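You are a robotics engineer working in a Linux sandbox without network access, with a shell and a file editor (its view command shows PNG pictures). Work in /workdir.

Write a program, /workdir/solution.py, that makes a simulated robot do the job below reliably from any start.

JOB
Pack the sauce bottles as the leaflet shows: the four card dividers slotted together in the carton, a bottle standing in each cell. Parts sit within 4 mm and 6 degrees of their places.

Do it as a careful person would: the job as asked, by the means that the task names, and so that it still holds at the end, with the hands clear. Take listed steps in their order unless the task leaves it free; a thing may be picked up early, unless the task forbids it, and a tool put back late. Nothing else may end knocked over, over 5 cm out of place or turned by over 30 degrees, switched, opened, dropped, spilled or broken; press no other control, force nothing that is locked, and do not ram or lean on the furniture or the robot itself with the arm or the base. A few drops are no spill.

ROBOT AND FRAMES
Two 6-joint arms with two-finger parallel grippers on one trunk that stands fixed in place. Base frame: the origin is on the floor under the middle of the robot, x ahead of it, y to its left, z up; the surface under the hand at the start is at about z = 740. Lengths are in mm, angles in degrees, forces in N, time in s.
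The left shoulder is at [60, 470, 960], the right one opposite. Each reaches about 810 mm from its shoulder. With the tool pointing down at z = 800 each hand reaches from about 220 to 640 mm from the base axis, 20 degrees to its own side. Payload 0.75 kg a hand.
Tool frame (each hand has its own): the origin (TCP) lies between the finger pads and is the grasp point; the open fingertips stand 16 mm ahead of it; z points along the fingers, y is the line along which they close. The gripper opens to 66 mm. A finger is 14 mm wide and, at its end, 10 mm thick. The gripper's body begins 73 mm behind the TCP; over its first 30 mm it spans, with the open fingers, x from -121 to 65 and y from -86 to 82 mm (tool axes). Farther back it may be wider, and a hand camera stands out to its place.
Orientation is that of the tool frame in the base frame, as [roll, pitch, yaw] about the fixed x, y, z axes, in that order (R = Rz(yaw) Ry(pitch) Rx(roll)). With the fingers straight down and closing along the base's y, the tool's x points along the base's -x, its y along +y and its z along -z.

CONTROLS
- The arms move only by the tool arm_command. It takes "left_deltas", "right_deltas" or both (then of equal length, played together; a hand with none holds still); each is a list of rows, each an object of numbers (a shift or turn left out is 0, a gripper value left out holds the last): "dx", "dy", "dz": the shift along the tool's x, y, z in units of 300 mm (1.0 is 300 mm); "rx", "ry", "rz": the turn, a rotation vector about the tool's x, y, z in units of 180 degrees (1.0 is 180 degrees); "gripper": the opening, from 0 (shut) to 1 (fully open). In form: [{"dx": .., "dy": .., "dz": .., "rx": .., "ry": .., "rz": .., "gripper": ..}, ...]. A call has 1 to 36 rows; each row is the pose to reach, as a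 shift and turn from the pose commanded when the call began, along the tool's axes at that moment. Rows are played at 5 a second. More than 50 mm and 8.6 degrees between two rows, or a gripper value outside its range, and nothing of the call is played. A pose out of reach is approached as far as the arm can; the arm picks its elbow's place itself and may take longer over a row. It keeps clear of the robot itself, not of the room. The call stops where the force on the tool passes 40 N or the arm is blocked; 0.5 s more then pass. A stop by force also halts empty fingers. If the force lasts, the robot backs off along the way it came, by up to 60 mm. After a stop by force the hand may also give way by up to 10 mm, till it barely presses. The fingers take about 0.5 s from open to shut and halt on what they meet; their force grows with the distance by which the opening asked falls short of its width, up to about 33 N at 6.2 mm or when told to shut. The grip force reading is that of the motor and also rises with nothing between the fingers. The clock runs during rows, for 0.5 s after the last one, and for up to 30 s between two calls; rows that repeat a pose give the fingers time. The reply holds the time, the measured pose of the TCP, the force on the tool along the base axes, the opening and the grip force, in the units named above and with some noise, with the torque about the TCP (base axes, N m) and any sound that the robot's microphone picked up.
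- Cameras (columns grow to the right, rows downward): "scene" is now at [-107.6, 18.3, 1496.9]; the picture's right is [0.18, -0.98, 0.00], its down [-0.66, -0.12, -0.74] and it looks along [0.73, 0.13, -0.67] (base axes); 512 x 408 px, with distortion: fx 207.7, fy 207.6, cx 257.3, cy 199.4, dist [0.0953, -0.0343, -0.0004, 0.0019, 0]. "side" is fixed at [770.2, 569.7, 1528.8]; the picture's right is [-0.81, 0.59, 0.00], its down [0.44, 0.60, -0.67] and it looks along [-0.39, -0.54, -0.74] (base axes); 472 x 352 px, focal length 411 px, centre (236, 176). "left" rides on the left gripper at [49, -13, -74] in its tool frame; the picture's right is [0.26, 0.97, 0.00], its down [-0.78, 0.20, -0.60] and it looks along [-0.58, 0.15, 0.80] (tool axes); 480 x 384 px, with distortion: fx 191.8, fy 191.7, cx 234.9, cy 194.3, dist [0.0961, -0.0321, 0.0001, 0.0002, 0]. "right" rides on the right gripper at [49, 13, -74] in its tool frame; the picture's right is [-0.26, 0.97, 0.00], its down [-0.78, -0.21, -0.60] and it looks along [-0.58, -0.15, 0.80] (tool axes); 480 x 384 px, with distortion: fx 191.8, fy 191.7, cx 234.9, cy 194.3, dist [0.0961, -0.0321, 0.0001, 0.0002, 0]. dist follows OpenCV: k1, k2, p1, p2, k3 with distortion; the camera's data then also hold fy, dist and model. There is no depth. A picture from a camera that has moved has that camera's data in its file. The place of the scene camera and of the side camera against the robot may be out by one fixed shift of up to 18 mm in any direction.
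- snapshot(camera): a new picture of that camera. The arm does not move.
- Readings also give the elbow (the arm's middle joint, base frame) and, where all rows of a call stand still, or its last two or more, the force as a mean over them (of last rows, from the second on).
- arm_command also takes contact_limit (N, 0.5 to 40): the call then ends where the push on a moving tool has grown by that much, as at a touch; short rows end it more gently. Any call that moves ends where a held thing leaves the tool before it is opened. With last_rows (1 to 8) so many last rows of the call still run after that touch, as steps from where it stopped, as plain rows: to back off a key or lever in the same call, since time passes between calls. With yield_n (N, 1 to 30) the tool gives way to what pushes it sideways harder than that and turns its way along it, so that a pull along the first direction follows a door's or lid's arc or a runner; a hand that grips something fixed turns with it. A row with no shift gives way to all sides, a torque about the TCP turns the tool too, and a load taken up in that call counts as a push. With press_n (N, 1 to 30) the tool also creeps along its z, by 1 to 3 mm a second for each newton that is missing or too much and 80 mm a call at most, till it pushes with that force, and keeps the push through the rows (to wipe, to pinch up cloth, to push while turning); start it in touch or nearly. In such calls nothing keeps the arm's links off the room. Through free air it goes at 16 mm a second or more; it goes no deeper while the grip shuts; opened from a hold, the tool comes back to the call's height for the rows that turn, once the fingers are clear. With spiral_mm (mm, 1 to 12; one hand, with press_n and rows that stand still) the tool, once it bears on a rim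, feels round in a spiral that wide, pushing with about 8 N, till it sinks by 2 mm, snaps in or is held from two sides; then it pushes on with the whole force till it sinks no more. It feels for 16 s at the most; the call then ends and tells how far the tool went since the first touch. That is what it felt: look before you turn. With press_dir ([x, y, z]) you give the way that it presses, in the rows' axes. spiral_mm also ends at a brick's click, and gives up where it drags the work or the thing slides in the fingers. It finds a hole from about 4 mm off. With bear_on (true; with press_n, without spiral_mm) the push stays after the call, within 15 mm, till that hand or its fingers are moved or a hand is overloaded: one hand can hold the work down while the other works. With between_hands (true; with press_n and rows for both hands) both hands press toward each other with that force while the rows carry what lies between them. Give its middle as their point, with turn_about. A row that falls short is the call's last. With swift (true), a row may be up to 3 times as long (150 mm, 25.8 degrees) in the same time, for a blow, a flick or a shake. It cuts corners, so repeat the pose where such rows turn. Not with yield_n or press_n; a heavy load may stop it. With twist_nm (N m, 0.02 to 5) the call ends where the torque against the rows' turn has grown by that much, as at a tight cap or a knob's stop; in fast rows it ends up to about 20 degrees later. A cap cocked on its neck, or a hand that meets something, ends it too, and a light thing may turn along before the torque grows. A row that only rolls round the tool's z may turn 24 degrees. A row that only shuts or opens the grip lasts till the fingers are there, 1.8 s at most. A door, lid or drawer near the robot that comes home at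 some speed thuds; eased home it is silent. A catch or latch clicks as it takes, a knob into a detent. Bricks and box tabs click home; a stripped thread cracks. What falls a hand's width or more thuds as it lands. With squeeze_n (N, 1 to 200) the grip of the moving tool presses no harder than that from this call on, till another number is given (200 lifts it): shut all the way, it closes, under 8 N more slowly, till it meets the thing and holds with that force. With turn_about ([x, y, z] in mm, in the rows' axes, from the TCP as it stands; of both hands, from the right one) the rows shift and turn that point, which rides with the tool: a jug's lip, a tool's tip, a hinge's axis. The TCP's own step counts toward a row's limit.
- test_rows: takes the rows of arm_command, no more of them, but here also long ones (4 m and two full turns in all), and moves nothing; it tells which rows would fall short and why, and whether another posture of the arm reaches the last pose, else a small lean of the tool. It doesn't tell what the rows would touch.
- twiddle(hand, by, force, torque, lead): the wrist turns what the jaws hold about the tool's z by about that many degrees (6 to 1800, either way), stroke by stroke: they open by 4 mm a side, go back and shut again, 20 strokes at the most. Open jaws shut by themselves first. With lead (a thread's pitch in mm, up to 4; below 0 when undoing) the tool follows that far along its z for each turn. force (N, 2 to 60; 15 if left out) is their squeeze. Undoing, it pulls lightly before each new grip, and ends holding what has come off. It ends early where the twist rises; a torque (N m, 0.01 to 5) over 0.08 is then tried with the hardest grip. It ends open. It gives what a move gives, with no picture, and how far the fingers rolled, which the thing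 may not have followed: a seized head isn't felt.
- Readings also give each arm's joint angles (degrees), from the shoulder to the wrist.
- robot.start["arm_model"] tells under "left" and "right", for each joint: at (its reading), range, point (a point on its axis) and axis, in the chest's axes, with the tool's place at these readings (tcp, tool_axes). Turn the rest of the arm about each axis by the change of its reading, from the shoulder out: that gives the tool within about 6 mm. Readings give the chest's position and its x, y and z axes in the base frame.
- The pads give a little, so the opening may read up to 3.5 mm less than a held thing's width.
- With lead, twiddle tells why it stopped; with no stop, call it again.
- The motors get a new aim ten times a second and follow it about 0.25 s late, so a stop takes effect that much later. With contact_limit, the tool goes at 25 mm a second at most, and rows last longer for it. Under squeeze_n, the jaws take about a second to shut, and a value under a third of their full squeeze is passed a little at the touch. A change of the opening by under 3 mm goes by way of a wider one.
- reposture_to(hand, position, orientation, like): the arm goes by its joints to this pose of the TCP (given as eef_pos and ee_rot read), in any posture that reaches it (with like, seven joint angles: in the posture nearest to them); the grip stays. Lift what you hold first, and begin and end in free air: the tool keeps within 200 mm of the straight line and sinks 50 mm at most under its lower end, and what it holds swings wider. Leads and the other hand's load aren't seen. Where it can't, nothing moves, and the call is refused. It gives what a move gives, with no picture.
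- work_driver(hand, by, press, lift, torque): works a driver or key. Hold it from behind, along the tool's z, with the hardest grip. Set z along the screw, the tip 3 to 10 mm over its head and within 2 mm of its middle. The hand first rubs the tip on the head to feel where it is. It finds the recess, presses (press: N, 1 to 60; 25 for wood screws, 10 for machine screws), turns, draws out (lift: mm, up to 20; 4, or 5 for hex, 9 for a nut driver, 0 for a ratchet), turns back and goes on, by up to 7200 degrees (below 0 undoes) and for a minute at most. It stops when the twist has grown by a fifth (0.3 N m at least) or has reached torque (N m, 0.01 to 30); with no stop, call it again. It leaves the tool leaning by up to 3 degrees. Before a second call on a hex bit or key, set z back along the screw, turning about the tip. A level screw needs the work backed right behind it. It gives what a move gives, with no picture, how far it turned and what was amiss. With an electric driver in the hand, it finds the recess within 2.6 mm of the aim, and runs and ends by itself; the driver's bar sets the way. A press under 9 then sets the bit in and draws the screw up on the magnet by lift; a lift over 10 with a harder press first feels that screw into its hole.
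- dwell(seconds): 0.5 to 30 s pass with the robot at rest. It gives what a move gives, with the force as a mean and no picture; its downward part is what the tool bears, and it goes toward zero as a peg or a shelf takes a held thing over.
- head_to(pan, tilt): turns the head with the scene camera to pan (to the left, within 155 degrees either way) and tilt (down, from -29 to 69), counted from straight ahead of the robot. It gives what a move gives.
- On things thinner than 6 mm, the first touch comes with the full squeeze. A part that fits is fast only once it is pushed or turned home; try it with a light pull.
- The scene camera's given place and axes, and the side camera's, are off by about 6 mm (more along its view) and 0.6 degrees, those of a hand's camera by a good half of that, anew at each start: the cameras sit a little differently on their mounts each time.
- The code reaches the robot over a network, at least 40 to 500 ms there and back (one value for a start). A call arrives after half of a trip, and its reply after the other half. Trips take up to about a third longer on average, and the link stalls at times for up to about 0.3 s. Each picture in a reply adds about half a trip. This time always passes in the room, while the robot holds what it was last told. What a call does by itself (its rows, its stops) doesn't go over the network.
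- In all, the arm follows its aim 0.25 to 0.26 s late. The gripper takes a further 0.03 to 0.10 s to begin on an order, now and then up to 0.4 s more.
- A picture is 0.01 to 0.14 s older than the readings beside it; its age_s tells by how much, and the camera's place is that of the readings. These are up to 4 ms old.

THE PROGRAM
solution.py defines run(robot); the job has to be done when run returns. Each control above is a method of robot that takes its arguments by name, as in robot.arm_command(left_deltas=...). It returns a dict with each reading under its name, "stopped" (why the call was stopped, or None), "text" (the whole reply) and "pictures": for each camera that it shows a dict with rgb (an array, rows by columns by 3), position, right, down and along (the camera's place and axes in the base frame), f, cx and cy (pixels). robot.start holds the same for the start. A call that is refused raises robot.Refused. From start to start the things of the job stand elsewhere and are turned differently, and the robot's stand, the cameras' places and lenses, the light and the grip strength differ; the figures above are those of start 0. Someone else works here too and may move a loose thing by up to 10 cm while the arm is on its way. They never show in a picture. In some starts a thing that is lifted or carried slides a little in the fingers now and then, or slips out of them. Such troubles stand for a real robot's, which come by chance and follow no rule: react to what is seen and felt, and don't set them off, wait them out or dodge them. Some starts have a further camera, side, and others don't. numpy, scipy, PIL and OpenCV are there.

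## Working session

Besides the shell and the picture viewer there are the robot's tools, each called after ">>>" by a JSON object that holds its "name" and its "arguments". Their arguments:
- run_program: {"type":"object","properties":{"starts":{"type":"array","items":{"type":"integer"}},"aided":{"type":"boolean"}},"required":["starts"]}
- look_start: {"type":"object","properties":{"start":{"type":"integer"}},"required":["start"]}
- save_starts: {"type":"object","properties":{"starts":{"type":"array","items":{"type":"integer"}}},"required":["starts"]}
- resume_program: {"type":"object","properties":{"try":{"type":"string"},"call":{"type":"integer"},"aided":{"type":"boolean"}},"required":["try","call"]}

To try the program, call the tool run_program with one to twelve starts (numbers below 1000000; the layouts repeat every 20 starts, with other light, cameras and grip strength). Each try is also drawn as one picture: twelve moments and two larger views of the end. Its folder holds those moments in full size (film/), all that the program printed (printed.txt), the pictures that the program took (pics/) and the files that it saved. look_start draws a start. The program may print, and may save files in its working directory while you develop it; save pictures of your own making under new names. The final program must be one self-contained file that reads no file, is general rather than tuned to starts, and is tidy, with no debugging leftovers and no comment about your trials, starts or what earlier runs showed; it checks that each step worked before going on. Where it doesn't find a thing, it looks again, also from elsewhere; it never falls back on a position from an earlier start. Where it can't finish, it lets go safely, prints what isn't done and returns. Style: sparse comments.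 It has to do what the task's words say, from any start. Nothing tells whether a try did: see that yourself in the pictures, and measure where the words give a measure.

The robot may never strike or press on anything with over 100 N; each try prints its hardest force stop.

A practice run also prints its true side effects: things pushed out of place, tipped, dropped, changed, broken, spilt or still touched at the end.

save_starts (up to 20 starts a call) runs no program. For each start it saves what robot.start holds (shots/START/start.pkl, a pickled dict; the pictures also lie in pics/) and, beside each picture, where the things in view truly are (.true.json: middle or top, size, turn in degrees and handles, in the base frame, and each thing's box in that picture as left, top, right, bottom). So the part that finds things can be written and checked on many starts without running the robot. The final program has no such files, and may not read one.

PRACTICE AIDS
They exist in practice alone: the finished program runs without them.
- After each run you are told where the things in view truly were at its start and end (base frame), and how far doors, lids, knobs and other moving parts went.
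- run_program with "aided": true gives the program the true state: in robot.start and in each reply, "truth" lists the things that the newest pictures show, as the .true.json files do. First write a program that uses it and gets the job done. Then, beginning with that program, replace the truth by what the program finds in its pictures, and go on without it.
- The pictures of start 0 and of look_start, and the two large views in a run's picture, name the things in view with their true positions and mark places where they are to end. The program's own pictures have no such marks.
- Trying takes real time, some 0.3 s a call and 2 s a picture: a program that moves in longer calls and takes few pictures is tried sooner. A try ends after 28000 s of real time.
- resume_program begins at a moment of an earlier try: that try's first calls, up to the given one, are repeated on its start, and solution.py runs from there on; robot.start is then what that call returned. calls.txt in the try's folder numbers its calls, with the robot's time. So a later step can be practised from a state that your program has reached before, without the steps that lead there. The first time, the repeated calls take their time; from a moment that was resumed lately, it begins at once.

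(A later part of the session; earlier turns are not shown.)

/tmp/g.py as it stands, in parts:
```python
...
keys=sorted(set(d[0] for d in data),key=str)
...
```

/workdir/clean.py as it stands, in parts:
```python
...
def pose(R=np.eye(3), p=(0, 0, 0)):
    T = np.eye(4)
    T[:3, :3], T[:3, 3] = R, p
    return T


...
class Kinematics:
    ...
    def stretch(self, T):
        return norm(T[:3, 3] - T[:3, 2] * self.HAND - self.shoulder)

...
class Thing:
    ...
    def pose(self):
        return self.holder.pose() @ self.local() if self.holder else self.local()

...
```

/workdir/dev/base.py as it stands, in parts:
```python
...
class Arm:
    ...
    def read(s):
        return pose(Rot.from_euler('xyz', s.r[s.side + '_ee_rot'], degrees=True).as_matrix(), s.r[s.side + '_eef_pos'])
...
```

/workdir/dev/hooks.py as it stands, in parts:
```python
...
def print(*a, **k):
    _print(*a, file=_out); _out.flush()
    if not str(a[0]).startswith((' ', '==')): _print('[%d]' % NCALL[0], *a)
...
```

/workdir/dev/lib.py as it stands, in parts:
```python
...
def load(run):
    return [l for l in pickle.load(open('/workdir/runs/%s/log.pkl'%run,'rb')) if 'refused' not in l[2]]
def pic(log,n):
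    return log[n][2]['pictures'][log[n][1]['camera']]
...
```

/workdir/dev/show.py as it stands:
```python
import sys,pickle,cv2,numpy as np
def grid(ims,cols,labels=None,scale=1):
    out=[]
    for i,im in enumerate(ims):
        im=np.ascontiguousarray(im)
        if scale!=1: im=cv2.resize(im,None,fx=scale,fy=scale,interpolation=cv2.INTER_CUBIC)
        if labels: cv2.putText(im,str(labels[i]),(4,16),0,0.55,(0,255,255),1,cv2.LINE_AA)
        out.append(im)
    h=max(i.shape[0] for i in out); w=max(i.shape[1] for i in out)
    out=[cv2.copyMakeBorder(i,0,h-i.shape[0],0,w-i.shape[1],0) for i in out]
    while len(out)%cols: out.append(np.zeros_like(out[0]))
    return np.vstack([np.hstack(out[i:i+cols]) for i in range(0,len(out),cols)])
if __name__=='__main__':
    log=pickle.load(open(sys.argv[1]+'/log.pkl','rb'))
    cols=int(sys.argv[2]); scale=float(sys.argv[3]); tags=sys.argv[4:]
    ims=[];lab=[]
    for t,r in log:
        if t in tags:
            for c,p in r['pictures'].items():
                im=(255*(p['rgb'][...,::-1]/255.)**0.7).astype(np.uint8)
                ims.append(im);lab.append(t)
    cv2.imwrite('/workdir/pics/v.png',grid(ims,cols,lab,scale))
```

```bash
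cd /workdir && cat dev/p5_task.py
```

```text
CARD_GRIP, BOTTLE_GRIP = 72.0, 91.0
CARD_LEANS, BOTTLE_LEANS = (20, 25, 30), (16, 22, 10, 28, 35)


def card_grip(lean):
    return hand_pose((0, 0, CARD_GRIP), 0, lean) @ shift(0, 0, -6)


def bottle_grip(lean):
    return hand_pose((0, 0, BOTTLE_GRIP), 0, lean) @ shift(0, 0, -8)


def spans(arm, T, lift, limit=REACH):
    return arm.kin.reaches(T, limit) and arm.kin.reaches(shift(0, 0, lift) @ T, limit)


def facing(arm, p, turn=0.0):
    """An upright frame at p whose x points away from the arm's shoulder."""
    return pose(rz(heading(p - arm.kin.shoulder) + turn), p)


def bottle_leans(arm, p, lift, leans=BOTTLE_LEANS):
    return [lean for lean in leans if spans(arm, facing(arm, p) @ bottle_grip(lean), lift)]


class Packer:
    def __init__(self, robot):
        self.robot, self.belief = robot, Belief()
        self.head = Head(robot, self.belief)
        self.left, self.right = self.arms = [Arm(robot, side, self.belief) for side in ("left", "right")]
        self.scene = Scene(self.belief, self.arms)
        self.carton, self.rack = self.scene.carton, self.scene.rack
        self.surveyed, self.done, self.ground = False, False, None

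    def prepare(self):
        for arm in self.arms:
            arm.calibrate(View(self.robot.start["pictures"][arm.side]))
        for arm in self.arms:
            arm.reposture(arm.home)

    def use(self, arm):
        for other in self.arms:
            if other is not arm:
                other.park()

    def views(self):
        self.use(None)
        yield self.scene.view(self.head)
        for arm, x, y in ((self.right, 380, -220), (self.left, 400, 170), (self.right, 540, -170), (self.left, 520, 60)):
            if not arm.held:
                self.use(arm)
                arm.travel(arm.viewpoint(facing(arm, np.array([x, y, TABLE + 50])), 15, 330), arm.OPEN)
                yield self.scene.view(arm)

    def survey(self):
        scene = self.scene
        missing = [self.carton] + [self.rack] * bool(scene.stock)
        for view in self.views():
            missing = [thing for thing in missing if not scene.find_box(view, thing)]
            scene.find_bottles(view)
            if not missing and len(scene.bottles) >= len(CELLS):
                break
        if missing:
            raise Trouble("the %s is not to be seen" % missing[0].name)
        if self.ground is None:
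            self.ground = np.array([thing.at[:2] + 20 * np.array(way) for thing in scene.things()
                                    for way in itertools.product((-1, 1), repeat=2)])
        self.surveyed = True

    def close_in(self, arm, at, opening, look):
        """Comes down on a grip from above, looking on the way, and shuts the fingers."""
        arm.travel(at(60), opening)
        look(True)
        arm.go(at(28))
        look(False)
        arm.settle(at(28), 2.5)
        arm.go(at(0), speed=40)
        if arm.miss(at(0))[1] > 6:
            raise Trouble("the fingers have landed on something")
        arm.settle(at(0), 1.2)
        arm.grip(0)

    def lower(self, arm, T, feet, feel=False):
        """Lowers a held thing to T; where it comes to rest too high, it may circle a little to find its way in."""
        arm.go(T, speed=35, free=False)
        for radius in (1.8, 3.2) if feel else ():
            if 4.5 < arm.miss(T, feet)[1] < 14:
                ring = [shift(*rz(turn)[:, 0] * radius) @ T for turn in range(0, 361, 45)]
                arm.go(*ring, T, speed=10, free=False)
        return arm.miss(T, feet)[1] <= 4.5

    def insert(self, arm, frame, feet, heights, look):
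        """Lines the held thing up over its place in the carton and lowers it through these heights."""
        thing = arm.held

        def at(height):
            return shift(0, 0, height) @ frame() @ inv(thing.local())

        arm.travel(at(112))
        arm.check_hold()
        look()
        for _ in range(3):
            arm.go(at(heights[0]), speed=40)
            arm.check_hold()
            self.belief.loosen(thing, [0.7, 0, 0.7, 0, 0.7, 0])
            look()
            points = apply(thing.local(), feet)
            arm.settle(at(heights[0]), 1.2, points)
            reached = all(self.lower(arm, at(height), points, height > 20) for height in heights[1:])
            self.belief.loosen(self.carton, [1, 1, 0, 0, 0, 0.5])
            arm.check_hold()
            if reached:
                return
        raise Trouble("the %s doesn't go in" % thing.name)

    # Dividers

    def slot_leans(self, site, k, limit=REACH):
        return [lean for lean in CARD_LEANS if spans(self.left, site @ SLOTS[k] @ card_grip(lean), 95, limit)]

    def watch(self):
        """Puts the right hand's camera where it sees the dividers go in."""
        site, arm = self.carton.pose(), self.right
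        busy = np.vstack([apply(site @ shift(0, 0, height) @ slot @ card_grip(25), HAND_HULL)
                          for slot in SLOTS for height in (0, 60, 125)])
        for distance, lean, turn in itertools.product(range(320, 500, 30), (40, 48), (50, 60, 40)):
            T = arm.viewpoint(site @ pose(rz(turn), (0, 0, 110)), lean, distance)
            if arm.kin.reaches(T) and cdist(apply(T, HAND_HULL), busy).min() > 45:
                arm.travel(T, arm.OPEN)
                return [arm]
        arm.park()
        return []

    def study_rack(self):
        scene, arm = self.scene, self.left
        for distance in (190, 160, 230):
            arm.travel(arm.kin.clamp(arm.viewpoint(self.rack.pose() @ shift(0, 0, 86), 20, distance), REACH), arm.OPEN)
            view = scene.look(arm, self.rack)
            scene.read_slots(view)
            scene.track(view, self.carton, 0.65)
            if scene.slots_up is not None:
                return
        raise Trouble("the dividers' slots are not to be seen")

    def take_card(self):
        scene, arm = self.scene, self.left
        slot = len(scene.seated)
        k = next((k for k in scene.stock if (k in scene.slots_up) == (slot < 2)), None)
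        if k is None:
            raise Failure("a divider is missing")
        leans = self.slot_leans(self.carton.pose(), slot)
        lean = next((lean for lean in leans if spans(arm, self.rack.pose() @ PLACES[k] @ card_grip(lean), 70)), leans[-1])
        card = Thing(self.belief, "divider", Blocks(card_boxes(slot < 2)))
        card.place(PLACES[k], [1.5, 0.3, 0.2, 0.5, 0.2, 0.3], self.rack)

        def at(height):
            return shift(0, 0, height) @ card.pose() @ card_grip(lean)

        def look(first):
            scene.look(arm, self.rack)

        self.close_in(arm, at, 28, look)
        if not 0.8 < arm.gap < 4.5:
            raise Trouble("the fingers hold no divider")
        start = at(0)
        arm.hold(card, card.pose(), CARD_GRIP, 0.01)
        scene.card = card
        scene.stock.remove(k)
        scene.rebuild()
        arm.go(shift(0, 0, 35) @ start, speed=45)
        arm.rise()

    def put_card(self):
        scene, arm, card = self.scene, self.left, self.scene.card
        slot = len(scene.seated)
        watchers = self.watch()

        def look():
            scene.look(arm, self.carton)
            for eye in watchers:
                scene.track(scene.look(eye, self.carton), card)

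        feet = [(-CARD_HALF, 0, 0), (CARD_HALF, 0, 0)]
        self.insert(arm, lambda: self.carton.pose() @ SLOTS[slot], feet, (90, 73, 52, 33, 12, 1), look)
        arm.release(12, 60)
        card.place(SLOTS[slot], [1.5, 0.7, 5, 1, 2, 0.5], self.carton)
        for eye in watchers or [arm]:
            scene.track(scene.look(eye, self.carton), card)
        scene.card = None
        scene.seated.append(slot)
        scene.rebuild()

    # The carton's site

    def wall_grips(self, arm, site):
        """Pinches on the carton's rim with which this arm can draw it to the site."""
        now, options = self.carton.pose(), []
        for lean, side, way, along in itertools.product((15, 25, 33), range(4), (90, -90), (0, -35, 35)):
            grip = pose(rz(90 * side)) @ hand_pose((BOX_HALF - BOX_WALL / 2, along, BOX_HIGH - 3), way, lean) @ shift(0, 0, -8)
            if spans(arm, now @ grip, 30) and spans(arm, site @ grip, 30):
                turn = abs(arm.kin.inverse(now @ grip)[5])
                room = min(self.scene.clearance(blend(now, site, t) @ grip, 22, None if t == 0 else self.carton) for t in (0, 0.5, 1))
                if turn < 110 and room > 2.5:
                    options.append((lean + 0.3 * abs(along) + 0.15 * turn, arm, grip))
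        return options

    def in_the_way(self, site, P):
        """How near each point comes to the carton on its way to the site."""
        return np.min([beside(blend(self.carton.pose(), site, t), P) for t in np.linspace(0, 1, 7)], 0)

    def choose_site(self):
        """The nearest site with a clear way at which the left arm reaches all slots."""
        now, bottles = self.carton.pose(), self.scene.loose()
        edge = np.linspace(-1, 1, 15)
        rack = apply(self.rack.pose(), [(CARD_HALF * u, 85 * v, 0) for a in edge for b in (-1, 1) for u, v in ((a, b), (b, a))])
        P = np.vstack([rack] + [bottle.at for bottle in bottles])
        room = np.minimum(np.r_[[12] * len(rack), [BOTTLE_R + 12] * len(bottles)], beside(now, P) - 1)
        sites = []
        for dx, dy, yaw in itertools.product(range(-180, 31, 15), range(-45, 181, 15), (self.carton.yaw, 0, -10, -20)):
            site = standing(now[:3, 3] + (dx, dy, 0), yaw)
            if site[0, 3] > self.ground[:, 0].min() + 70 and all(25 in self.slot_leans(site, k, REACH - 5) for k in range(4)):
                near = self.in_the_way(site, P) < room
                if not near[:len(rack)].any():
                    blocking = list(itertools.compress(bottles, near[len(rack):]))
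                    sites.append((np.hypot(dx, dy) + 2 * abs(yaw - self.carton.yaw) + 150 * len(blocking), site, blocking))
        for _, site, blocking in sorted(sites, key=lambda entry: entry[0]):
            grips = self.wall_grips(self.left, site) + self.wall_grips(self.right, site)
            if grips:
                return (site, blocking) + min(grips, key=lambda entry: entry[0])[1:]
        raise Failure("the carton can't be brought within reach")

    def draw_carton(self):
        scene = self.scene
        site, blocking, arm, grip = self.choose_site()
        if blocking:
            return self.move_bottle(blocking[0], lambda p: self.in_the_way(site, p) > BOTTLE_R + 30)
        self.use(arm)

        def look(first):
            view = scene.look(arm, self.carton)
            if first:
                scene.find_bottles(view)

        self.close_in(arm, lambda height: shift(0, 0, height) @ self.carton.pose() @ grip, 22, look)
        if not 1.5 < arm.gap < 13:
            raise Trouble("the fingers have missed the carton's wall")
        grip = inv(self.carton.pose()) @ arm.pose()
        arm.go(shift(0, 0, 2) @ site @ grip, speed=30, free=False)
        arm.go(site @ grip, speed=30, free=False)
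        reached = arm.pose() @ inv(grip)
        self.carton.place(standing(reached[:3, 3], heading(reached[:3, 0])), [5, 5, 0.3, 0.1, 0.1, 3])
        arm.release(16, 60)
        scene.look(arm, self.carton)
        self.use(None)

    # Bottles

    def stance(self, arm, p, grip, lift, opening, but):
        """The turn about the upright at p that leaves the hand the most room."""
        turns = [turn for turn in (0, -20, 20, -40, 40, -60, 60) if spans(arm, facing(arm, p, turn) @ grip, lift)] or [0]
        return max(turns, key=lambda turn: min(self.scene.clearance(facing(arm, p, turn) @ grip, opening, but), 7) - 0.02 * abs(turn))

    def take_bottle(self, arm, bottle, lean):
        scene = self.scene
        self.use(arm)
        turn = self.stance(arm, bottle.at, bottle_grip(lean), 50, 42, bottle)

        def at(height):
            return shift(0, 0, height) @ facing(arm, bottle.at, turn) @ bottle_grip(lean)

        def look(first):
            scene.look(arm, bottle)

        self.close_in(arm, at, 42, look)
        if not CAP_WIDE - 4.5 < arm.gap < CAP_WIDE + 2:
            raise Trouble("the fingers hold no bottle")
        start = at(0)
        arm.hold(bottle, facing(arm, bottle.at, turn), BOTTLE_GRIP, 0.12)
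        arm.go(shift(0, 0, 40) @ start, speed=50)
        arm.rise()

    def free_spots(self):
        """Clear places on the part of the table where the things stood, the roomiest first."""
        spots = np.array([(x, y, TABLE) for x in range(260, 560, 12) for y in range(-380, 250, 12)], float)
        spots = spots[Delaunay(self.ground).find_simplex(spots[:, :2]) >= 0]
        room = np.min([thing.distance(spots + (0, 0, 20)) for thing in self.scene.things() if not thing.holder], 0)
        return [spots[i] for i in np.argsort(-np.minimum(room, 70), kind="stable") if room[i] > BOTTLE_R + 18]

    def set_down(self, arm, spot):
        scene, bottle = self.scene, arm.held
        turn = self.stance(arm, spot, inv(bottle.local()), 50, 34, bottle)

        def at(height):
            return shift(0, 0, height) @ facing(arm, spot, turn) @ inv(bottle.local())

        arm.travel(at(125))
        view = scene.view(arm)
        scene.find_bottles(view)
        scene.track(view, self.carton)
        scene.track(view, bottle, 0.4)
        if min(thing.distance(np.array([spot + (0, 0, 20)]))[0] for thing in scene.things() if thing is not bottle) < BOTTLE_R + 8:
            raise Trouble("the place for the bottle is taken")
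        feet = apply(bottle.local(), [(0, 0, 0)])
        if not all(self.lower(arm, at(height), feet) for height in (100, 70, 30, 12)):
            raise Trouble("the bottle has come down on something")
        arm.check_hold()
        for height in (3, -1, -4, -7):
            arm.go(at(height), speed=20, free=False)
            above = arm.miss(at(height), feet)[1]
            if above > 3.5:
                arm.go(at(height + above - 1), speed=20, free=False)
                break
        arm.release(34, 50)
        bottle.place(standing(spot), [4, 4, 0.3, 0.1, 0.1, 0])
        scene.look(arm, bottle)

    def move_bottle(self, bottle, suits):
        """Stands a bottle at a free spot that suits."""
        grips = [(arm, lean) for lean in BOTTLE_LEANS + (41,) for arm in self.arms if bottle_leans(arm, bottle.at, 30, [lean])]
        for spot in filter(suits, self.free_spots()):
            for arm, lean in grips:
                if bottle_leans(arm, spot, 100, [lean]):
                    self.take_bottle(arm, bottle, lean)
                    return self.set_down(arm, spot)
        raise Failure("a bottle is out of reach")

    def cell_leans(self, arm, cell):
        return bottle_leans(arm, (self.carton.pose() @ CELLS[cell])[:3, 3], 100)

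    def fetch_bottle(self):
        """Takes the bottle for the next cell, from a pairing that leaves every later cell one within reach."""
        cells, bottles = [k for k in range(len(CELLS)) if k not in self.scene.packed], self.scene.loose()
        if not bottles:
            raise Trouble("no bottle is left in sight")
        cells = cells[:len(bottles)]
        cost, ways = np.full((len(cells), len(bottles)), 500.0), {}
        for arm in self.arms:
            at_cells, at_bottles = [self.cell_leans(arm, k) for k in cells], [bottle_leans(arm, b.at, 50) for b in bottles]
            for i, j in np.ndindex(cost.shape):
                for lean in set(at_cells[i]) & set(at_bottles[j]):
                    effort = 0.1 * (lean - 16) ** 2 + 8 * (arm is self.left)
                    if effort < cost[i, j]:
                        cost[i, j], ways[i, j] = effort, (arm, lean)
        j = linear_sum_assignment(cost)[1][0]
        if (0, j) in ways:
            return self.take_bottle(ways[0, j][0], bottles[j], ways[0, j][1])
        self.move_bottle(bottles[j], lambda p: any(set(bottle_leans(arm, p, 100)) & set(self.cell_leans(arm, cells[0])) for arm in self.arms))

    def put_bottle(self, arm):
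        scene, bottle = self.scene, arm.held
        cell = min(set(range(len(CELLS))) - set(scene.packed))

        def middle():
            return (self.carton.pose() @ CELLS[cell])[:3, 3]

        grip = inv(bottle.local())
        if len(scene.seated) < len(SLOTS) or not spans(arm, facing(arm, middle()) @ grip, 95, REACH + 5):
            spot = next((p for p in self.free_spots() if spans(arm, facing(arm, p) @ grip, 100)), None)
            if spot is None:
                raise Failure("there is no room to put a bottle down")
            return self.set_down(arm, spot)
        self.use(arm)
        turn = self.stance(arm, middle(), shift(0, 0, 3) @ grip, 97, 27, bottle)
        self.insert(arm, lambda: facing(arm, middle(), turn), [(0, 0, 0)], (92, 72, 35, 12, 1.5),
                    lambda: scene.track(scene.look(arm, self.carton), bottle))
        arm.release(27, 55)
        bottle.place(CELLS[cell], [1.5, 1.5, 2, 1, 1, 0], self.carton)
        scene.packed[cell] = bottle
        scene.track(scene.look(arm, self.carton), bottle)

    def inspect(self):
        self.done = True

    def step(self):
        scene = self.scene
        holder = next((arm for arm in self.arms if arm.held), None)
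        if not self.surveyed:
            self.survey()
        elif scene.card:
            self.put_card()
        elif holder:
            self.put_bottle(holder)
        elif scene.slots_up is None:
            self.study_rack()
        elif len(scene.seated) < len(SLOTS):
            if all(self.slot_leans(self.carton.pose(), k) for k in range(len(scene.seated), len(SLOTS))):
                self.take_card()
            else:
                self.draw_carton()
        elif len(scene.packed) < len(CELLS):
            self.fetch_bottle()
        else:
            self.inspect()

    def recover(self):
        self.surveyed = False
        for arm in self.arms:
            if arm.held and not arm.holds():
                if arm.held is self.scene.card:
                    self.scene.card = None
                else:
                    self.scene.bottles.remove(arm.held)
                arm.held, arm.load = None, 0.0
            if not arm.held and arm.opening == 0:
                arm.grip(round(arm.gap) + 10)
            arm.rise()

    def work(self):
        self.prepare()
        troubles, troubled = 0, False
        for _ in range(150):
            try:
                if troubled:
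                    troubled = False
                    self.recover()
                self.step()
            except (Trouble, self.robot.Refused) as trouble:
                print("Looking again: %s." % trouble)
                troubles, troubled = troubles + 1, True
            except Failure as failure:
                print("Giving up: %s." % failure)
                break
            if self.done or troubles > 3:
                break
        self.use(None)
        print("done" if self.done else "not done")


def run(robot):
    Packer(robot).work()
```

```bash
cd /workdir && cat dev/hooks.py dev/build.sh dev/tr.py dev/lib.py dev/g.py; ls runs/009_start1; ls runs/009_start1/film | head -20; cat runs/009_start1/printed.txt
```

```text
# ---- development hooks ----
import pickle, time, traceback
np.set_printoptions(precision=2, suppress=True, linewidth=170)
LOG, VIEWS, NCALL, TRUTH = [], [], [0], [None]
_print, _out = print, open('dev.txt', 'w')
def print(*a, **k):
    _print(*a, file=_out); _out.flush()
    if not str(a[0]).startswith((' ', '==')): _print('[%d]' % NCALL[0], *a)
def overlay(view, fits, scale=2, gamma=.7):
    im = cv2.resize((255 * (view.rgb[..., ::-1] / 255.) ** gamma).astype(np.uint8), None, fx=scale, fy=scale, interpolation=cv2.INTER_CUBIC)
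    m = cv2.resize(view.free, None, fx=scale, fy=scale, interpolation=cv2.INTER_NEAREST)
    cv2.drawContours(im, cv2.findContours(1 - m, cv2.RETR_LIST, cv2.CHAIN_APPROX_SIMPLE)[0], -1, (255, 120, 0), 1)
    for f in fits:
        if not hasattr(f, 'points'): continue
        uv = (view.pix(apply(f.T, f.points)) + .5) * scale - .5
        for p, w in zip(uv, f.support):
            cv2.circle(im, tuple(np.round(p * 16).astype(int).tolist()), 14, (0, 255, 0) if w > .4 else (255, 0, 255), -1, cv2.LINE_AA, 4)
    return im
class Rec:
    def __init__(s, robot): s.r = robot; s.start = robot.start; s.Refused = robot.Refused; LOG.append(('start', {}, robot.start))
    def __getattr__(s, name):
        def f(**kw):
            try: r = getattr(s.r, name)(**kw)
            except s.Refused as e:
                LOG.append((name, kw, {'refused': str(e)})); print('REFUSED', name, e); raise
            LOG.append((name, kw, r)); NCALL[0] += 1; s.last = r if 'time_s' in r else s.last
            if r.get('stopped'): print('STOP', NCALL[0], r['stopped'])
            return r
        return f
def flush():
    while VIEWS:
        n, v = VIEWS.pop()
        cv2.imwrite('o%03d_%s.jpg' % (n, getattr(v.eye, 'side', 'scene')), overlay(v, list(v.fits.values())), [1, 88])
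def hook(cls, name):
    def deco(f):
        old = getattr(cls, name)
        setattr(cls, name, lambda *a, **k: f(old, *a, **k))
    return deco
@hook(Scene, 'view')
def _(old, s, eye):
    flush(); v = old(s, eye); v.fits = {}; VIEWS.append((NCALL[0], v)); print(' [%d] view %s' % (NCALL[0], getattr(eye, 'side', 'scene'))); return v
@hook(Scene, 'measure')
def _(old, s, view, thing):
    f = old(s, view, thing); view.fits[thing] = f
    print('     %-8s %s sc %.2f n %3d d' % (thing.name, thing.at.round(), f.score, f.count), untwist(inv(f.guess) @ f.T).round(1))
    return f
@hook(Scene, 'read_slots')
def _(old, s, view):
    d = old(s, view); print('  slots', d, s.slots_up); return d
@hook(Arm, 'calibrate')
def _(old, s, view):
    old(s, view); print('  mount', s.side, s.calibrations, s.belief[s.keys[3]])
@hook(Arm, 'go')
def _(old, s, *T, **k):
    old(s, *T, **k)
    pts = apply(s.held.local(), [(0, 0, 0)]) if s.held else np.array([(0, 0, 8)])
    m = (apply(s.pose(), pts) - apply(T[-1], pts))[0]
    print(' [%d] %s go %s miss %s %.1fdeg gap %.1f F %s' % (NCALL[0], s.side[0], apply(T[-1], pts)[0].round(), m.round(1), norm(untwist(inv(T[-1]) @ s.pose())[3:]), s.gap, np.round(s.robot.last[s.side + '_force'])))
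@hook(Arm, 'grip')
def _(old, s, o, **k):
    old(s, o, **k); print(' [%d] %s grip %s gap %.1f' % (NCALL[0], s.side[0], o, s.gap))
for _n in ('survey', 'take_card', 'put_card', 'draw_carton', 'take_bottle', 'set_down', 'put_bottle', 'inspect', 'recover'):
    def _mk(n):
        @hook(Packer, n)
        def _(old, s, *a):
            print('==', n, [getattr(x, 'side', None) or (x.at.round() if isinstance(x, Thing) else x) for x in a], 't=%.0f' % s.robot.last['time_s'])
            r = old(s, *a)
            if n == 'put_card': print('   trail', s.left.drag.round(2).tolist())
            return r
    _mk(_n)
_run = run
def run(robot):
    try: _run(Rec(robot))
    except Exception: print(traceback.format_exc()[-900:])
    finally:
        flush(); pickle.dump(LOG, open('log.pkl', 'wb'))
#!/bin/bash
cd /workdir/dev
cat p1_geom.py p2_vision.py p3_world.py p4_scene.py p5_task.py > ../clean.py
if [ "$1" = final ]; then cp ../clean.py ../solution.py; else cat ../clean.py hooks.py > ../solution.py; fi
cd ..; python -m py_compile solution.py && wc -l solution.py
import pickle,sys,numpy as np
np.set_printoptions(precision=1,suppress=True,linewidth=160)
log=pickle.load(open(sys.argv[1]+'/log.pkl','rb')); log=[l for l in log if 'refused' not in l[2]]
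a,b=int(sys.argv[2]),int(sys.argv[3]); kind=sys.argv[4] if len(sys.argv)>4 else 'card'
for n in range(a,b+1):
    name,kw,r=log[n]; tr=r.get('truth') or []
    box=[t for t in tr if 'carton' in t['name']]
    if not box: print(n,name,'-'); continue
    box=box[0]; yaw=(box['yaw']+45)%90-45; c,s=np.cos(np.radians(yaw)),np.sin(np.radians(yaw)); out=[]
    for t in tr:
        if kind in t['name'] and 'carton' not in t['name'] and 'holder' not in t['name']:
            d=np.subtract(t['centre'],box['centre'])
            if np.hypot(*d[:2])<70: out.append('(%.1f %.1f z%.0f y%d t%d)'%(c*d[0]+s*d[1],-s*d[0]+c*d[1],t['centre'][2],(t['yaw']-yaw+45)%90-45,t['tilt']))
    print(n,name[:8],box['centre'][:2],yaw,*out)
import os, sys, pickle
sys.path.insert(0,'/workdir/dev')
from show import grid
exec(open('/workdir/clean.py').read())
_h=open('/workdir/dev/hooks.py').read(); exec(_h[_h.index('def overlay'):_h.index('class Rec')])
np.set_printoptions(precision=2, suppress=True, linewidth=170)
def load(run):
    return [l for l in pickle.load(open('/workdir/runs/%s/log.pkl'%run,'rb')) if 'refused' not in l[2]]
def pic(log,n):
    return log[n][2]['pictures'][log[n][1]['camera']]
def big(rgb,s=3,gamma=.7):
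    return cv2.resize((255*(rgb[...,::-1]/255.)**gamma).astype(np.uint8),None,fx=s,fy=s,interpolation=cv2.INTER_CUBIC)
def mount(side,v=np.zeros(6)):
    k=1 if side=='left' else -1
    return pose(Rotation.from_euler("xyz", [-36.67, 0, 90 - 14.85 * k], degrees=True).as_matrix(),[48.6, -12.9 * k, -73.9])@twist(v)
def dots(im,view,X,s,col=(0,255,0)):
    for p in (view.pix(X[X[:,2]>5])+.5)*s-.5: cv2.circle(im,tuple(np.round(np.clip(p,-1e4,1e4)*16).astype(int).tolist()),12,col,-1,cv2.LINE_AA,4)
import sys,cv2,glob
sys.path.insert(0,'/workdir/dev')
from show import grid
cols=int(sys.argv[1]); sc=float(sys.argv[2])
fs=[f for a in sys.argv[3:] for f in sorted(glob.glob(a))]
ims=[cv2.resize(cv2.imread(f),None,fx=sc,fy=sc,interpolation=cv2.INTER_AREA if sc<1 else cv2.INTER_CUBIC) for f in fs]
cv2.imwrite('/workdir/pics/v.png',grid(ims,cols,[f.split('/')[-1][:-4] for f in fs]))
calls.txt
dev.txt
film
film.png
log.pkl
o004_scene.jpg
o006_left.jpg
o008_left.jpg
o010_left.jpg
o018_left.jpg
o019_right.jpg
o021_left.jpg
o022_right.jpg
o032_right.jpg
o035_left.jpg
o037_left.jpg
o044_left.jpg
o045_right.jpg
o047_left.jpg
o048_right.jpg
o058_right.jpg
o060_left.jpg
o062_left.jpg
o068_left.jpg
o069_right.jpg
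o071_left.jpg
o072_right.jpg
o083_right.jpg
o085_left.jpg
o087_left.jpg
o094_left.jpg
o095_right.jpg
o097_left.jpg
o098_right.jpg
o109_right.jpg
o112_left.jpg
o114_left.jpg
o120_left.jpg
o122_left.jpg
o130_left.jpg
o132_left.jpg
o134_left.jpg
o140_left.jpg
o142_left.jpg
o150_left.jpg
o152_left.jpg
o154_left.jpg
o161_left.jpg
o164_scene.jpg
o166_left.jpg
o168_left.jpg
o178_left.jpg
o180_left.jpg
o182_left.jpg
o188_left.jpg
o190_left.jpg
o197_left.jpg
o200_right.jpg
o202_right.jpg
o208_right.jpg
o210_right.jpg
o220_right.jpg
o222_right.jpg
o224_right.jpg
o230_right.jpg
o232_right.jpg
o241_right.jpg
o244_left.jpg
o246_left.jpg
o256_left.jpg
o258_left.jpg
o265_left.jpg
o268_right.jpg
o270_right.jpg
o277_right.jpg
o279_right.jpg
o290_right.jpg
o292_right.jpg
o294_right.jpg
o300_right.jpg
o302_right.jpg
o313_right.jpg
pics
printed.txt
solution.py
00_0s.png
01_24s.png
02_47s.png
03_70s.png
04_95s.png
05_121s.png
06_145s.png
07_186s.png
08_231s.png
09_289s.png
10_357s.png
11_430s.png
[161] Looking again: the carton isn't where it was.
[314] done
```

```bash
cd /workdir && grep -n -A32 "^ \[14[0-9]\] view" runs/009_start1/dev.txt | sed -n 1,10p >/dev/null; awk '/\[143\]/,/\[182\]/' runs/009_start1/dev.txt | cut -c1-150 | head -90; python dev/tr.py runs/009_start1 150 170 bottle
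```

```text
 [143] l go [499.  66. 836.] miss [-0.  -1.1 -1.4] 0.3deg gap 20.6 F [ 12. -11.  -1.]
 [144] l go [499.  66. 816.] miss [ 0.1  0.3 -1.8] 0.1deg gap 20.6 F [ 0. -1.  2.]
 [145] l go [499.  66. 779.] miss [-1.2 -1.1 -1.6] 0.3deg gap 20.6 F [-0. -1.  2.]
 [146] l go [499.  66. 756.] miss [-0.4 -0.1 -1.2] 0.3deg gap 20.6 F [ 1. -1.  1.]
 [147] l go [499.  66. 746.] miss [-0.2  0.9 -0.9] 0.3deg gap 20.6 F [ 1. -2.  2.]
 [148] l grip 27 gap 26.4
 [149] l go [499.  67. 890.] miss [0.5 1.7 0.1] 0.4deg gap 26.4 F [ 0. -1. -4.]
 [150] view left
     carton   [453.  65. 740.] sc 0.79 n 496 d [-0.  -0.   0.5  0.   0.2 -0.1]
     bottle   [500.  66. 744.] sc 0.75 n  75 d [-0.3  0.2  0.3 -0.8 -0.3 -0. ]
== take_bottle ['left', array([588.,  44., 740.]), 28] t=198
 [151] l go [588.  44. 891.] miss [-0.3 -1.7  3. ] 0.4deg gap 41.8 F [-13.  11.  -1.]
 [152] view left
     bottle   [588.  44. 740.] sc 0.81 n 146 d [ 4.2 -1.6 -0.8  0.1 -0.2 -0. ]
 [153] l go [590.  44. 859.] miss [0.  0.4 0.2] 0.2deg gap 41.8 F [ 1. -1.  3.]
 [154] view left
     bottle   [590.  44. 740.] sc 0.83 n 160 d [-0.2  0.   0.7  0.3  0.5  0. ]
 [155] l go [591.  43. 831.] miss [-0.4  1.1  0.9] 0.1deg gap 41.8 F [-13.   9.   1.]
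 [156] l grip 0 gap 20.8
 [157] l go [591.  43. 779.] miss [ 0.5  1.5 -1.7] 0.4deg gap 20.8 F [ 2. -0. -5.]
 [158] l go [591.  45. 867.] miss [-11.4   4.9 -22.7] 1.5deg gap 20.8 F [10. -8. -2.]
== put_bottle ['left'] t=209
 [159] l go [580.  50. 868.] miss [-6.1  5.6 -3.5] 0.3deg gap 20.8 F [-0. -0. -4.]
 [160] l go [501.  20. 866.] miss [17.7  5.  37. ] 4.2deg gap 21.3 F [-2.  5.  8.]
 [161] view left
     carton   [454.  65. 740.] sc 0.29 n  59 d [  5.5 -12.2   1.5  -1.5  -0.7  -0.1]
     carton   [454.  65. 740.] sc 0.27 n  78 d [ 13.5 -10.2   0.8  -0.2  -0.3  -2.6]
Looking again: the carton isn't where it was.
== recover [] t=212
== survey [] t=212
 [162] l go [ 239.  395. 1001.] miss [ 3.3  0.4 -0.1] 0.2deg gap 20.9 F [ 4. -3.  2.]
 [164] view scene
     carton   [454.  65. 740.] sc 0.70 n 915 d [-1.6  0.6 -0.  -0.   0.  -0.2]
     bottle   [ 337. -140.  740.] sc 0.78 n 174 d [ 0.7 -0.3 -0.3  0.  -0.   0. ]
     bottle   [339. -65. 740.] sc 0.73 n 176 d [ 0.7 -0.4 -0.5 -0.  -0.1 -0. ]
     bottle   [418. -85. 740.] sc 0.87 n 169 d [ 0.7 -0.3 -0.6  0.  -0.   0. ]
     bottle   [ 469. -211.  740.] sc 0.78 n 178 d [ 0.8 -0.2 -0.4  0.  -0.   0. ]
     bottle   [ 402. -150.  740.] sc 0.88 n 160 d [ 0.4 -0.  -0.4  0.  -0.   0. ]
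     bottle   [ 537. -187.  740.] sc 0.88 n 177 d [ 0.9 -0.2 -0.4  0.  -0.   0. ]
== put_bottle ['left'] t=219
 [165] l go [500.  21. 866.] miss [-1.2  2.  -4.3] 0.8deg gap 20.9 F [-10.   9.  -3.]
 [166] view left
     carton   [453.  65. 740.] sc 0.92 n 154 d [-0.1  1.2  0.3  0.5 -0.   0.2]
     bottle   [499.  23. 862.] sc 0.79 n 118 d [11.8  0.6  0.6  0.2 -6.3  0. ]
 [167] l go [500.  20. 837.] miss [ 0.1  1.4 -1.2] 0.6deg gap 20.9 F [-10.  10.  -3.]
 [168] view left
     carton   [453.  65. 740.] sc 0.84 n 279 d [ 0.1 -0.6  0.5  0.1  0.1  0.1]
     bottle   [499.  23. 835.] sc 0.71 n  96 d [ 0.1  0.1  0.4  0.1 -0.3  0. ]
 [169] l go [500.  20. 836.] miss [-2.  -0.6 -0.4] 0.5deg gap 20.9 F [-10.  11.  -3.]
 [170] l go [500.  20. 836.] miss [-2.4  0.2 -0.7] 0.5deg gap 20.9 F [ 8. -9. -2.]
 [171] l go [500.  20. 836.] miss [-1.2  0.8 -2.3] 0.3deg gap 20.9 F [ 13. -12.  -1.]
 [172] l go [500.  20. 816.] miss [-0.4  1.4 -0.7] 0.4deg gap 20.9 F [ 1. -1.  2.]
 [173] l go [500.  20. 779.] miss [-1.   1.2 -0.4] 0.4deg gap 20.9 F [ 0. -1.  2.]
 [174] l go [500.  20. 756.] miss [-1.   1.6 -0.4] 0.4deg gap 20.9 F [ 0. -2.  2.]
 [175] l go [500.  20. 746.] miss [-1.4  1.  -1.2] 0.2deg gap 20.9 F [ 2. -0.  2.]
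 [176] l grip 27 gap 27.0
 [177] l go [498.  22. 890.] miss [-0.4  0.2 -1.7] 0.2deg gap 27.1 F [ 1. -1. -4.]
 [178] view left
     carton   [453.  65. 740.] sc 0.90 n 350 d [ 0.  -0.3  0.3  0.1  0.2  0.2]
     bottle   [501.  20. 744.] sc 0.80 n  72 d [-0.5  0.3  0.  -0.7 -0.5 -0. ]
== take_bottle ['left', array([340., -66., 740.]), 16] t=238
 [179] l go [340. -66. 891.] miss [ 0.3 -1.7 -0. ] 0.3deg gap 41.8 F [-7. 13. -1.]
 [180] view left
     bottle   [340. -66. 740.] sc 0.70 n 153 d [ 1.6  0.8  1.   0.1 -0.1  0.1]
     bottle   [340. -66. 740.] sc 0.70 n 153 d [ 1.6  0.8  1.   0.1 -0.1  0. ]
 [181] l go [340. -66. 859.] miss [0.8 1.1 2.1] 0.2deg gap 41.8 F [ 0. -2.  3.]
 [182] view left
150 snapshot [439.0, 64.0] 2.0 (46.6 45.4 z792 y-1 t0) (46.1 1.4 z792 y4 t0)
151 arm_comm [439.0, 64.0] 2.0 (46.6 45.4 z792 y-1 t0) (46.1 1.4 z792 y4 t0)
152 snapshot [439.0, 64.0] 2.0 (46.6 45.4 z792 y-1 t0) (46.1 1.4 z792 y4 t0)
153 arm_comm [439.0, 64.0] 2.0 (46.6 45.4 z792 y-1 t0) (46.1 1.4 z792 y4 t0)
154 snapshot [439.0, 64.0] 2.0 (46.6 45.4 z792 y-1 t0) (46.1 1.4 z792 y4 t0)
155 arm_comm [439.0, 64.0] 2.0 (46.6 45.4 z792 y-1 t0) (46.1 1.4 z792 y4 t0)
156 arm_comm [439.0, 64.0] 2.0 (46.6 45.4 z792 y-1 t0) (46.1 1.4 z792 y4 t0)
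157 arm_comm [439.0, 64.0] 2.0 (46.6 45.4 z792 y-1 t0) (46.1 1.4 z792 y4 t0)
158 arm_comm [439.0, 64.0] 2.0 (46.6 45.4 z792 y-1 t0) (46.1 1.4 z792 y4 t0)
159 arm_comm [439.0, 64.0] 2.0 (46.6 45.4 z792 y-1 t0) (46.1 1.4 z792 y4 t0)
160 arm_comm [439.0, 64.0] 2.0 (46.6 45.4 z792 y-1 t0) (43.0 0.5 z793 y4 t3) (36.6 -13.3 z888 y30 t3)
161 snapshot [439.0, 64.0] 2.0 (46.6 45.4 z792 y-1 t0) (43.0 0.5 z793 y4 t4) (37.5 -14.3 z888 y30 t3)
162 arm_comm [439.0, 64.0] 2.0 (46.6 45.4 z792 y-1 t0) (46.1 1.4 z792 y3 t0)
163 head_to [439.0, 64.0] 2.0 (46.6 45.4 z792 y-1 t0) (46.1 1.4 z792 y3 t0)
164 snapshot [439.0, 64.0] 2.0 (46.6 45.4 z792 y-1 t0) (46.1 1.4 z792 y3 t0)
165 arm_comm [439.0, 64.0] 2.0 (46.6 45.4 z792 y-1 t0) (46.1 1.4 z792 y3 t0) (48.3 -48.7 z910 y31 t7)
166 snapshot [439.0, 64.0] 2.0 (46.6 45.4 z792 y-1 t0) (46.1 1.4 z792 y3 t0) (48.3 -48.7 z910 y31 t7)
167 arm_comm [439.0, 64.0] 2.0 (46.6 45.4 z792 y-1 t0) (46.1 1.4 z792 y3 t0) (43.5 -44.5 z883 y31 t2)
168 snapshot [439.0, 64.0] 2.0 (46.6 45.4 z792 y-1 t0) (46.1 1.4 z792 y3 t0) (43.5 -43.5 z883 y31 t2)
169 arm_comm [439.0, 64.0] 2.0 (46.6 45.4 z792 y-1 t0) (46.1 1.4 z792 y3 t0) (42.4 -46.5 z884 y31 t1)
170 arm_comm [439.0, 64.0] 2.0 (46.6 45.4 z792 y-1 t0) (46.1 1.4 z792 y3 t0) (42.4 -45.5 z883 y31 t1)
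```

```bash
cd /workdir && python dev/g.py 2 0.6 runs/009_start1/o15[024]_left.jpg runs/009_start1/o161_left.jpg; python - <<'E'
exec(open('/workdir/dev/lib.py').read())
log=load('009_start1')
for t in log[0][2]['truth']: print(t)
print(log[0][2].keys())
E
```

```text
dict_keys(['stopped', 'text', 'time_s', 'left_eef_pos', 'left_ee_rot', 'left_force', 'left_wrist_torque', 'left_finger_gap', 'left_finger_force', 'left_joint angles', 'left_elbow', 'right_eef_pos', 'right_ee_rot', 'right_force', 'right_wrist_torque', 'right_finger_gap', 'right_finger_force', 'right_joint angles', 'right_elbow', 'chest position', 'chest axes', 'head pan, tilt', 'truth', 'pictures', 'arm_model'])
```

View /workdir/pics/v.png

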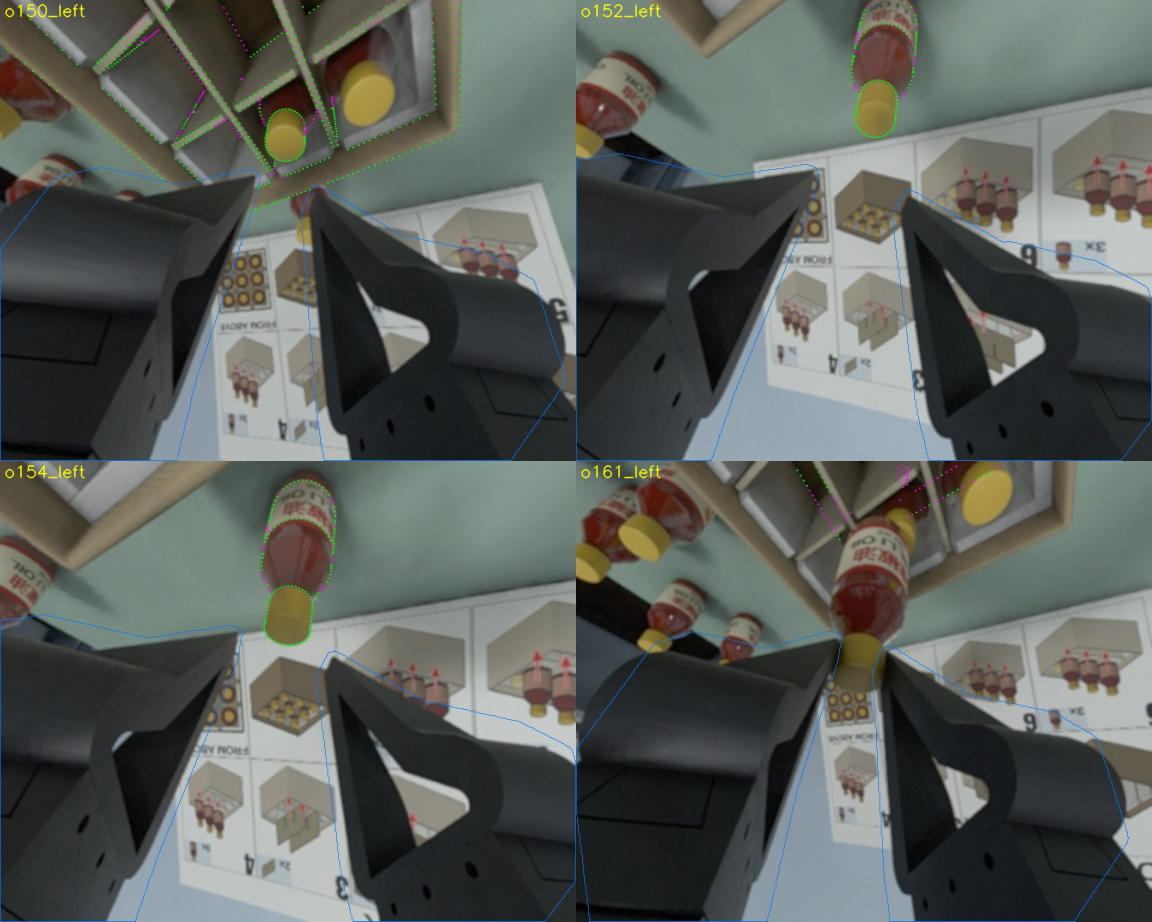

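```bash
cd /workdir && python - <<'E'
exec(open('/workdir/dev/lib.py').read())
log=load('009_start1')
k=Kinematics(log[0][2],'left')
for n in range(155,166):
    name,kw,r=log[n]
    if 'left_eef_pos' in r:
        T=pose(Rotation.from_euler('xyz',r['left_ee_rot'],degrees=True).as_matrix(),r['left_eef_pos'])
        print(n,name,r['left_eef_pos'],r['left_ee_rot'],r['left_joint angles'],round(k.stretch(T),1),len(kw.get('left_deltas',[])),r['time_s'])
        print('    ',r['text'][:300].replace('\n',' | ') if n in (158,159,160) else '')
    if name=='snapshot':
        p=pic(log,n); print(n,'snap',p['position'],p.get('age_s'))
for t in log[20][2]['truth']: print(t)
E
```

```text
155 arm_command [582.4, 57.0, 832.9] [-178.0, 23.4, 141.2] [37.6, 60.1, 0.0, 37.9, 2.9, 58.7, -2.6] 589.4 4 204.0
     
156 arm_command [583.1, 56.3, 832.9] [-178.0, 23.6, 141.3] [37.6, 60.2, 0.0, 37.7, 2.9, 58.6, -2.6] 589.7 2 205.2
     
157 arm_command [583.3, 56.8, 870.4] [-178.0, 23.3, 141.3] [37.5, 59.1, 0.0, 32.7, 2.7, 65.0, -2.3] 595.3 4 206.6
     
158 arm_command [572.7, 60.0, 937.8] [-178.0, 21.9, 140.7] [37.9, 59.3, 0.0, 18.9, 2.6, 79.9, -1.8] 604.5 8 208.8
     time_s: 208.8 | left_eef_pos: [572.7, 60.0, 937.8] | left_ee_rot: [-178.0, 21.9, 140.7] | left_force: [10.3, -7.7, -2.4] | left_wrist_torque: [0.12, 0.04, -0.03] | left_finger_gap: 20.8 | left_finger_force: 25.9 | left_joint angles: [37.9, 59.3, 0.0, 18.9, 2.6, 79.9, -1.8] | left_elbow: [286.6, 292.7, 1061.7] | right
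159 arm_command [566.8, 65.1, 957.6] [-178.0, 21.6, 140.6] [37.9, 56.5, 0.0, 20.6, 2.6, 81.5, -1.9] 603.8 3 210.0
     time_s: 210.0 | left_eef_pos: [566.8, 65.1, 957.6] | left_ee_rot: [-178.0, 21.6, 140.6] | left_force: [-0.5, -0.2, -4.2] | left_wrist_torque: [-0.09, -0.02, 0.02] | left_finger_gap: 20.8 | left_finger_force: 25.6 | left_joint angles: [37.9, 56.5, 0.0, 20.6, 2.6, 81.5, -1.9] | left_elbow: [283.0, 295.5, 1076.9] | righ
160 arm_command [505.2, 41.9, 994.8] [-178.8, 28.3, 134.7] [43.2, 35.7, 0.0, 54.0, 2.4, 62.2, -3.0] 563.9 7 212.0
     time_s: 212.0 | left_eef_pos: [505.2, 41.9, 994.8] | left_ee_rot: [-178.8, 28.3, 134.7] | left_force: [-1.7, 5.1, 7.5] | left_wrist_torque: [0.14, -0.37, 0.03] | left_finger_gap: 21.3 | left_finger_force: 26.8 | left_joint angles: [43.2, 35.7, 0.0, 54.0, 2.4, 62.2, -3.0] | left_elbow: [222.7, 316.8, 1170.9] | right_e
161 snap [ 441.3   89.8 1034.7] 0.134
162 arm_command [267.2, 381.3, 1091.8] [-177.4, -4.5, 158.3] [20.9, -22.0, 0.0, 106.3, 2.5, 100.4, -0.3] 409.3 23 217.8
     
163 head_to [266.9, 381.6, 1091.7] [-177.5, -4.6, 158.3] [20.9, -22.0, 0.0, 106.3, 2.5, 100.4, -0.3] 409.1 0 218.9
     
164 snap [-117.1    0.1 1480.9] 0.123
165 arm_command [490.8, 35.2, 954.7] [-178.1, 23.4, 134.6] [44.5, 38.5, 0.0, 55.3, 2.5, 62.9, -2.0] 561.8 23 225.0
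     
{'name': 'bottle carton', 'centre': [442.0, 62.0, 792.0], 'size': [157.0, 157.0, 104.0], 'yaw': -179.0, 'tilt': 0, 'foot_top_z': [740.0, 844.0]}
{'name': 'card divider', 'centre': [462.0, 62.0, 871.0], 'size': [146.0, 3.0, 80.0], 'yaw': -89.0, 'tilt': 0, 'foot_top_z': [831.0, 911.0]}
{'name': 'card divider', 'centre': [416.0, 316.0, 786.0], 'size': [146.0, 3.0, 80.0], 'yaw': -73.0, 'tilt': 0, 'foot_top_z': [746.0, 826.0]}
{'name': 'card divider', 'centre': [459.0, 329.0, 786.0], 'size': [146.0, 3.0, 80.0], 'yaw': -73.0, 'tilt': 180, 'foot_top_z': [746.0, 826.0]}
{'name': 'card divider', 'centre': [502.0, 341.0, 786.0], 'size': [146.0, 3.0, 80.0], 'yaw': -73.0, 'tilt': 180, 'foot_top_z': [746.0, 826.0]}
{'name': 'sauce bottle', 'centre': [404.0, -85.0, 788.0], 'size': [38.0, 38.0, 96.0], 'yaw': 175.0, 'tilt': 0, 'foot_top_z': [740.0, 836.0]}
{'name': 'sauce bottle', 'centre': [456.0, -209.0, 788.0], 'size': [38.0, 38.0, 96.0], 'yaw': -109.0, 'tilt': 0, 'foot_top_z': [740.0, 836.0]}
{'name': 'sauce bottle', 'centre': [326.0, -66.0, 788.0], 'size': [38.0, 38.0, 96.0], 'yaw': -78.0, 'tilt': 0, 'foot_top_z': [740.0, 836.0]}
{'name': 'sauce bottle', 'centre': [325.0, 190.0, 788.0], 'size': [38.0, 38.0, 96.0], 'yaw': 16.0, 'tilt': 0, 'foot_top_z': [740.0, 836.0]}
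{'name': 'sauce bottle', 'centre': [389.0, -150.0, 788.0], 'size': [38.0, 38.0, 96.0], 'yaw': 122.0, 'tilt': 0, 'foot_top_z': [740.0, 836.0]}
{'name': 'sauce bottle', 'centre': [284.0, 32.0, 788.0], 'size': [38.0, 38.0, 96.0], 'yaw': 77.0, 'tilt': 0, 'foot_top_z': [740.0, 836.0]}
{'name': 'sauce bottle', 'centre': [325.0, -141.0, 788.0], 'size': [38.0, 38.0, 96.0], 'yaw': -96.0, 'tilt': 0, 'foot_top_z': [740.0, 836.0]}
{'name': 'sauce bottle', 'centre': [576.0, 43.0, 788.0], 'size': [38.0, 38.0, 96.0], 'yaw': -54.0, 'tilt': 0, 'foot_top_z': [740.0, 836.0]}
{'name': 'sauce bottle', 'centre': [523.0, -185.0, 788.0], 'size': [38.0, 38.0, 96.0], 'yaw': -140.0, 'tilt': 0, 'foot_top_z': [740.0, 836.0]}
{'name': 'divider holder', 'centre': [437.0, 322.0, 755.0], 'size': [124.0, 170.0, 30.0], 'yaw': -73.0, 'tilt': 0, 'foot_top_z': [740.0, 770.0]}
{'name': 'leaflet', 'centre': [763.0, 29.0, 873.0], 'size': [420.0, 193.0, 265.0], 'yaw': -97.0, 'tilt': 0, 'foot_top_z': [740.0, 1005.0]}
```

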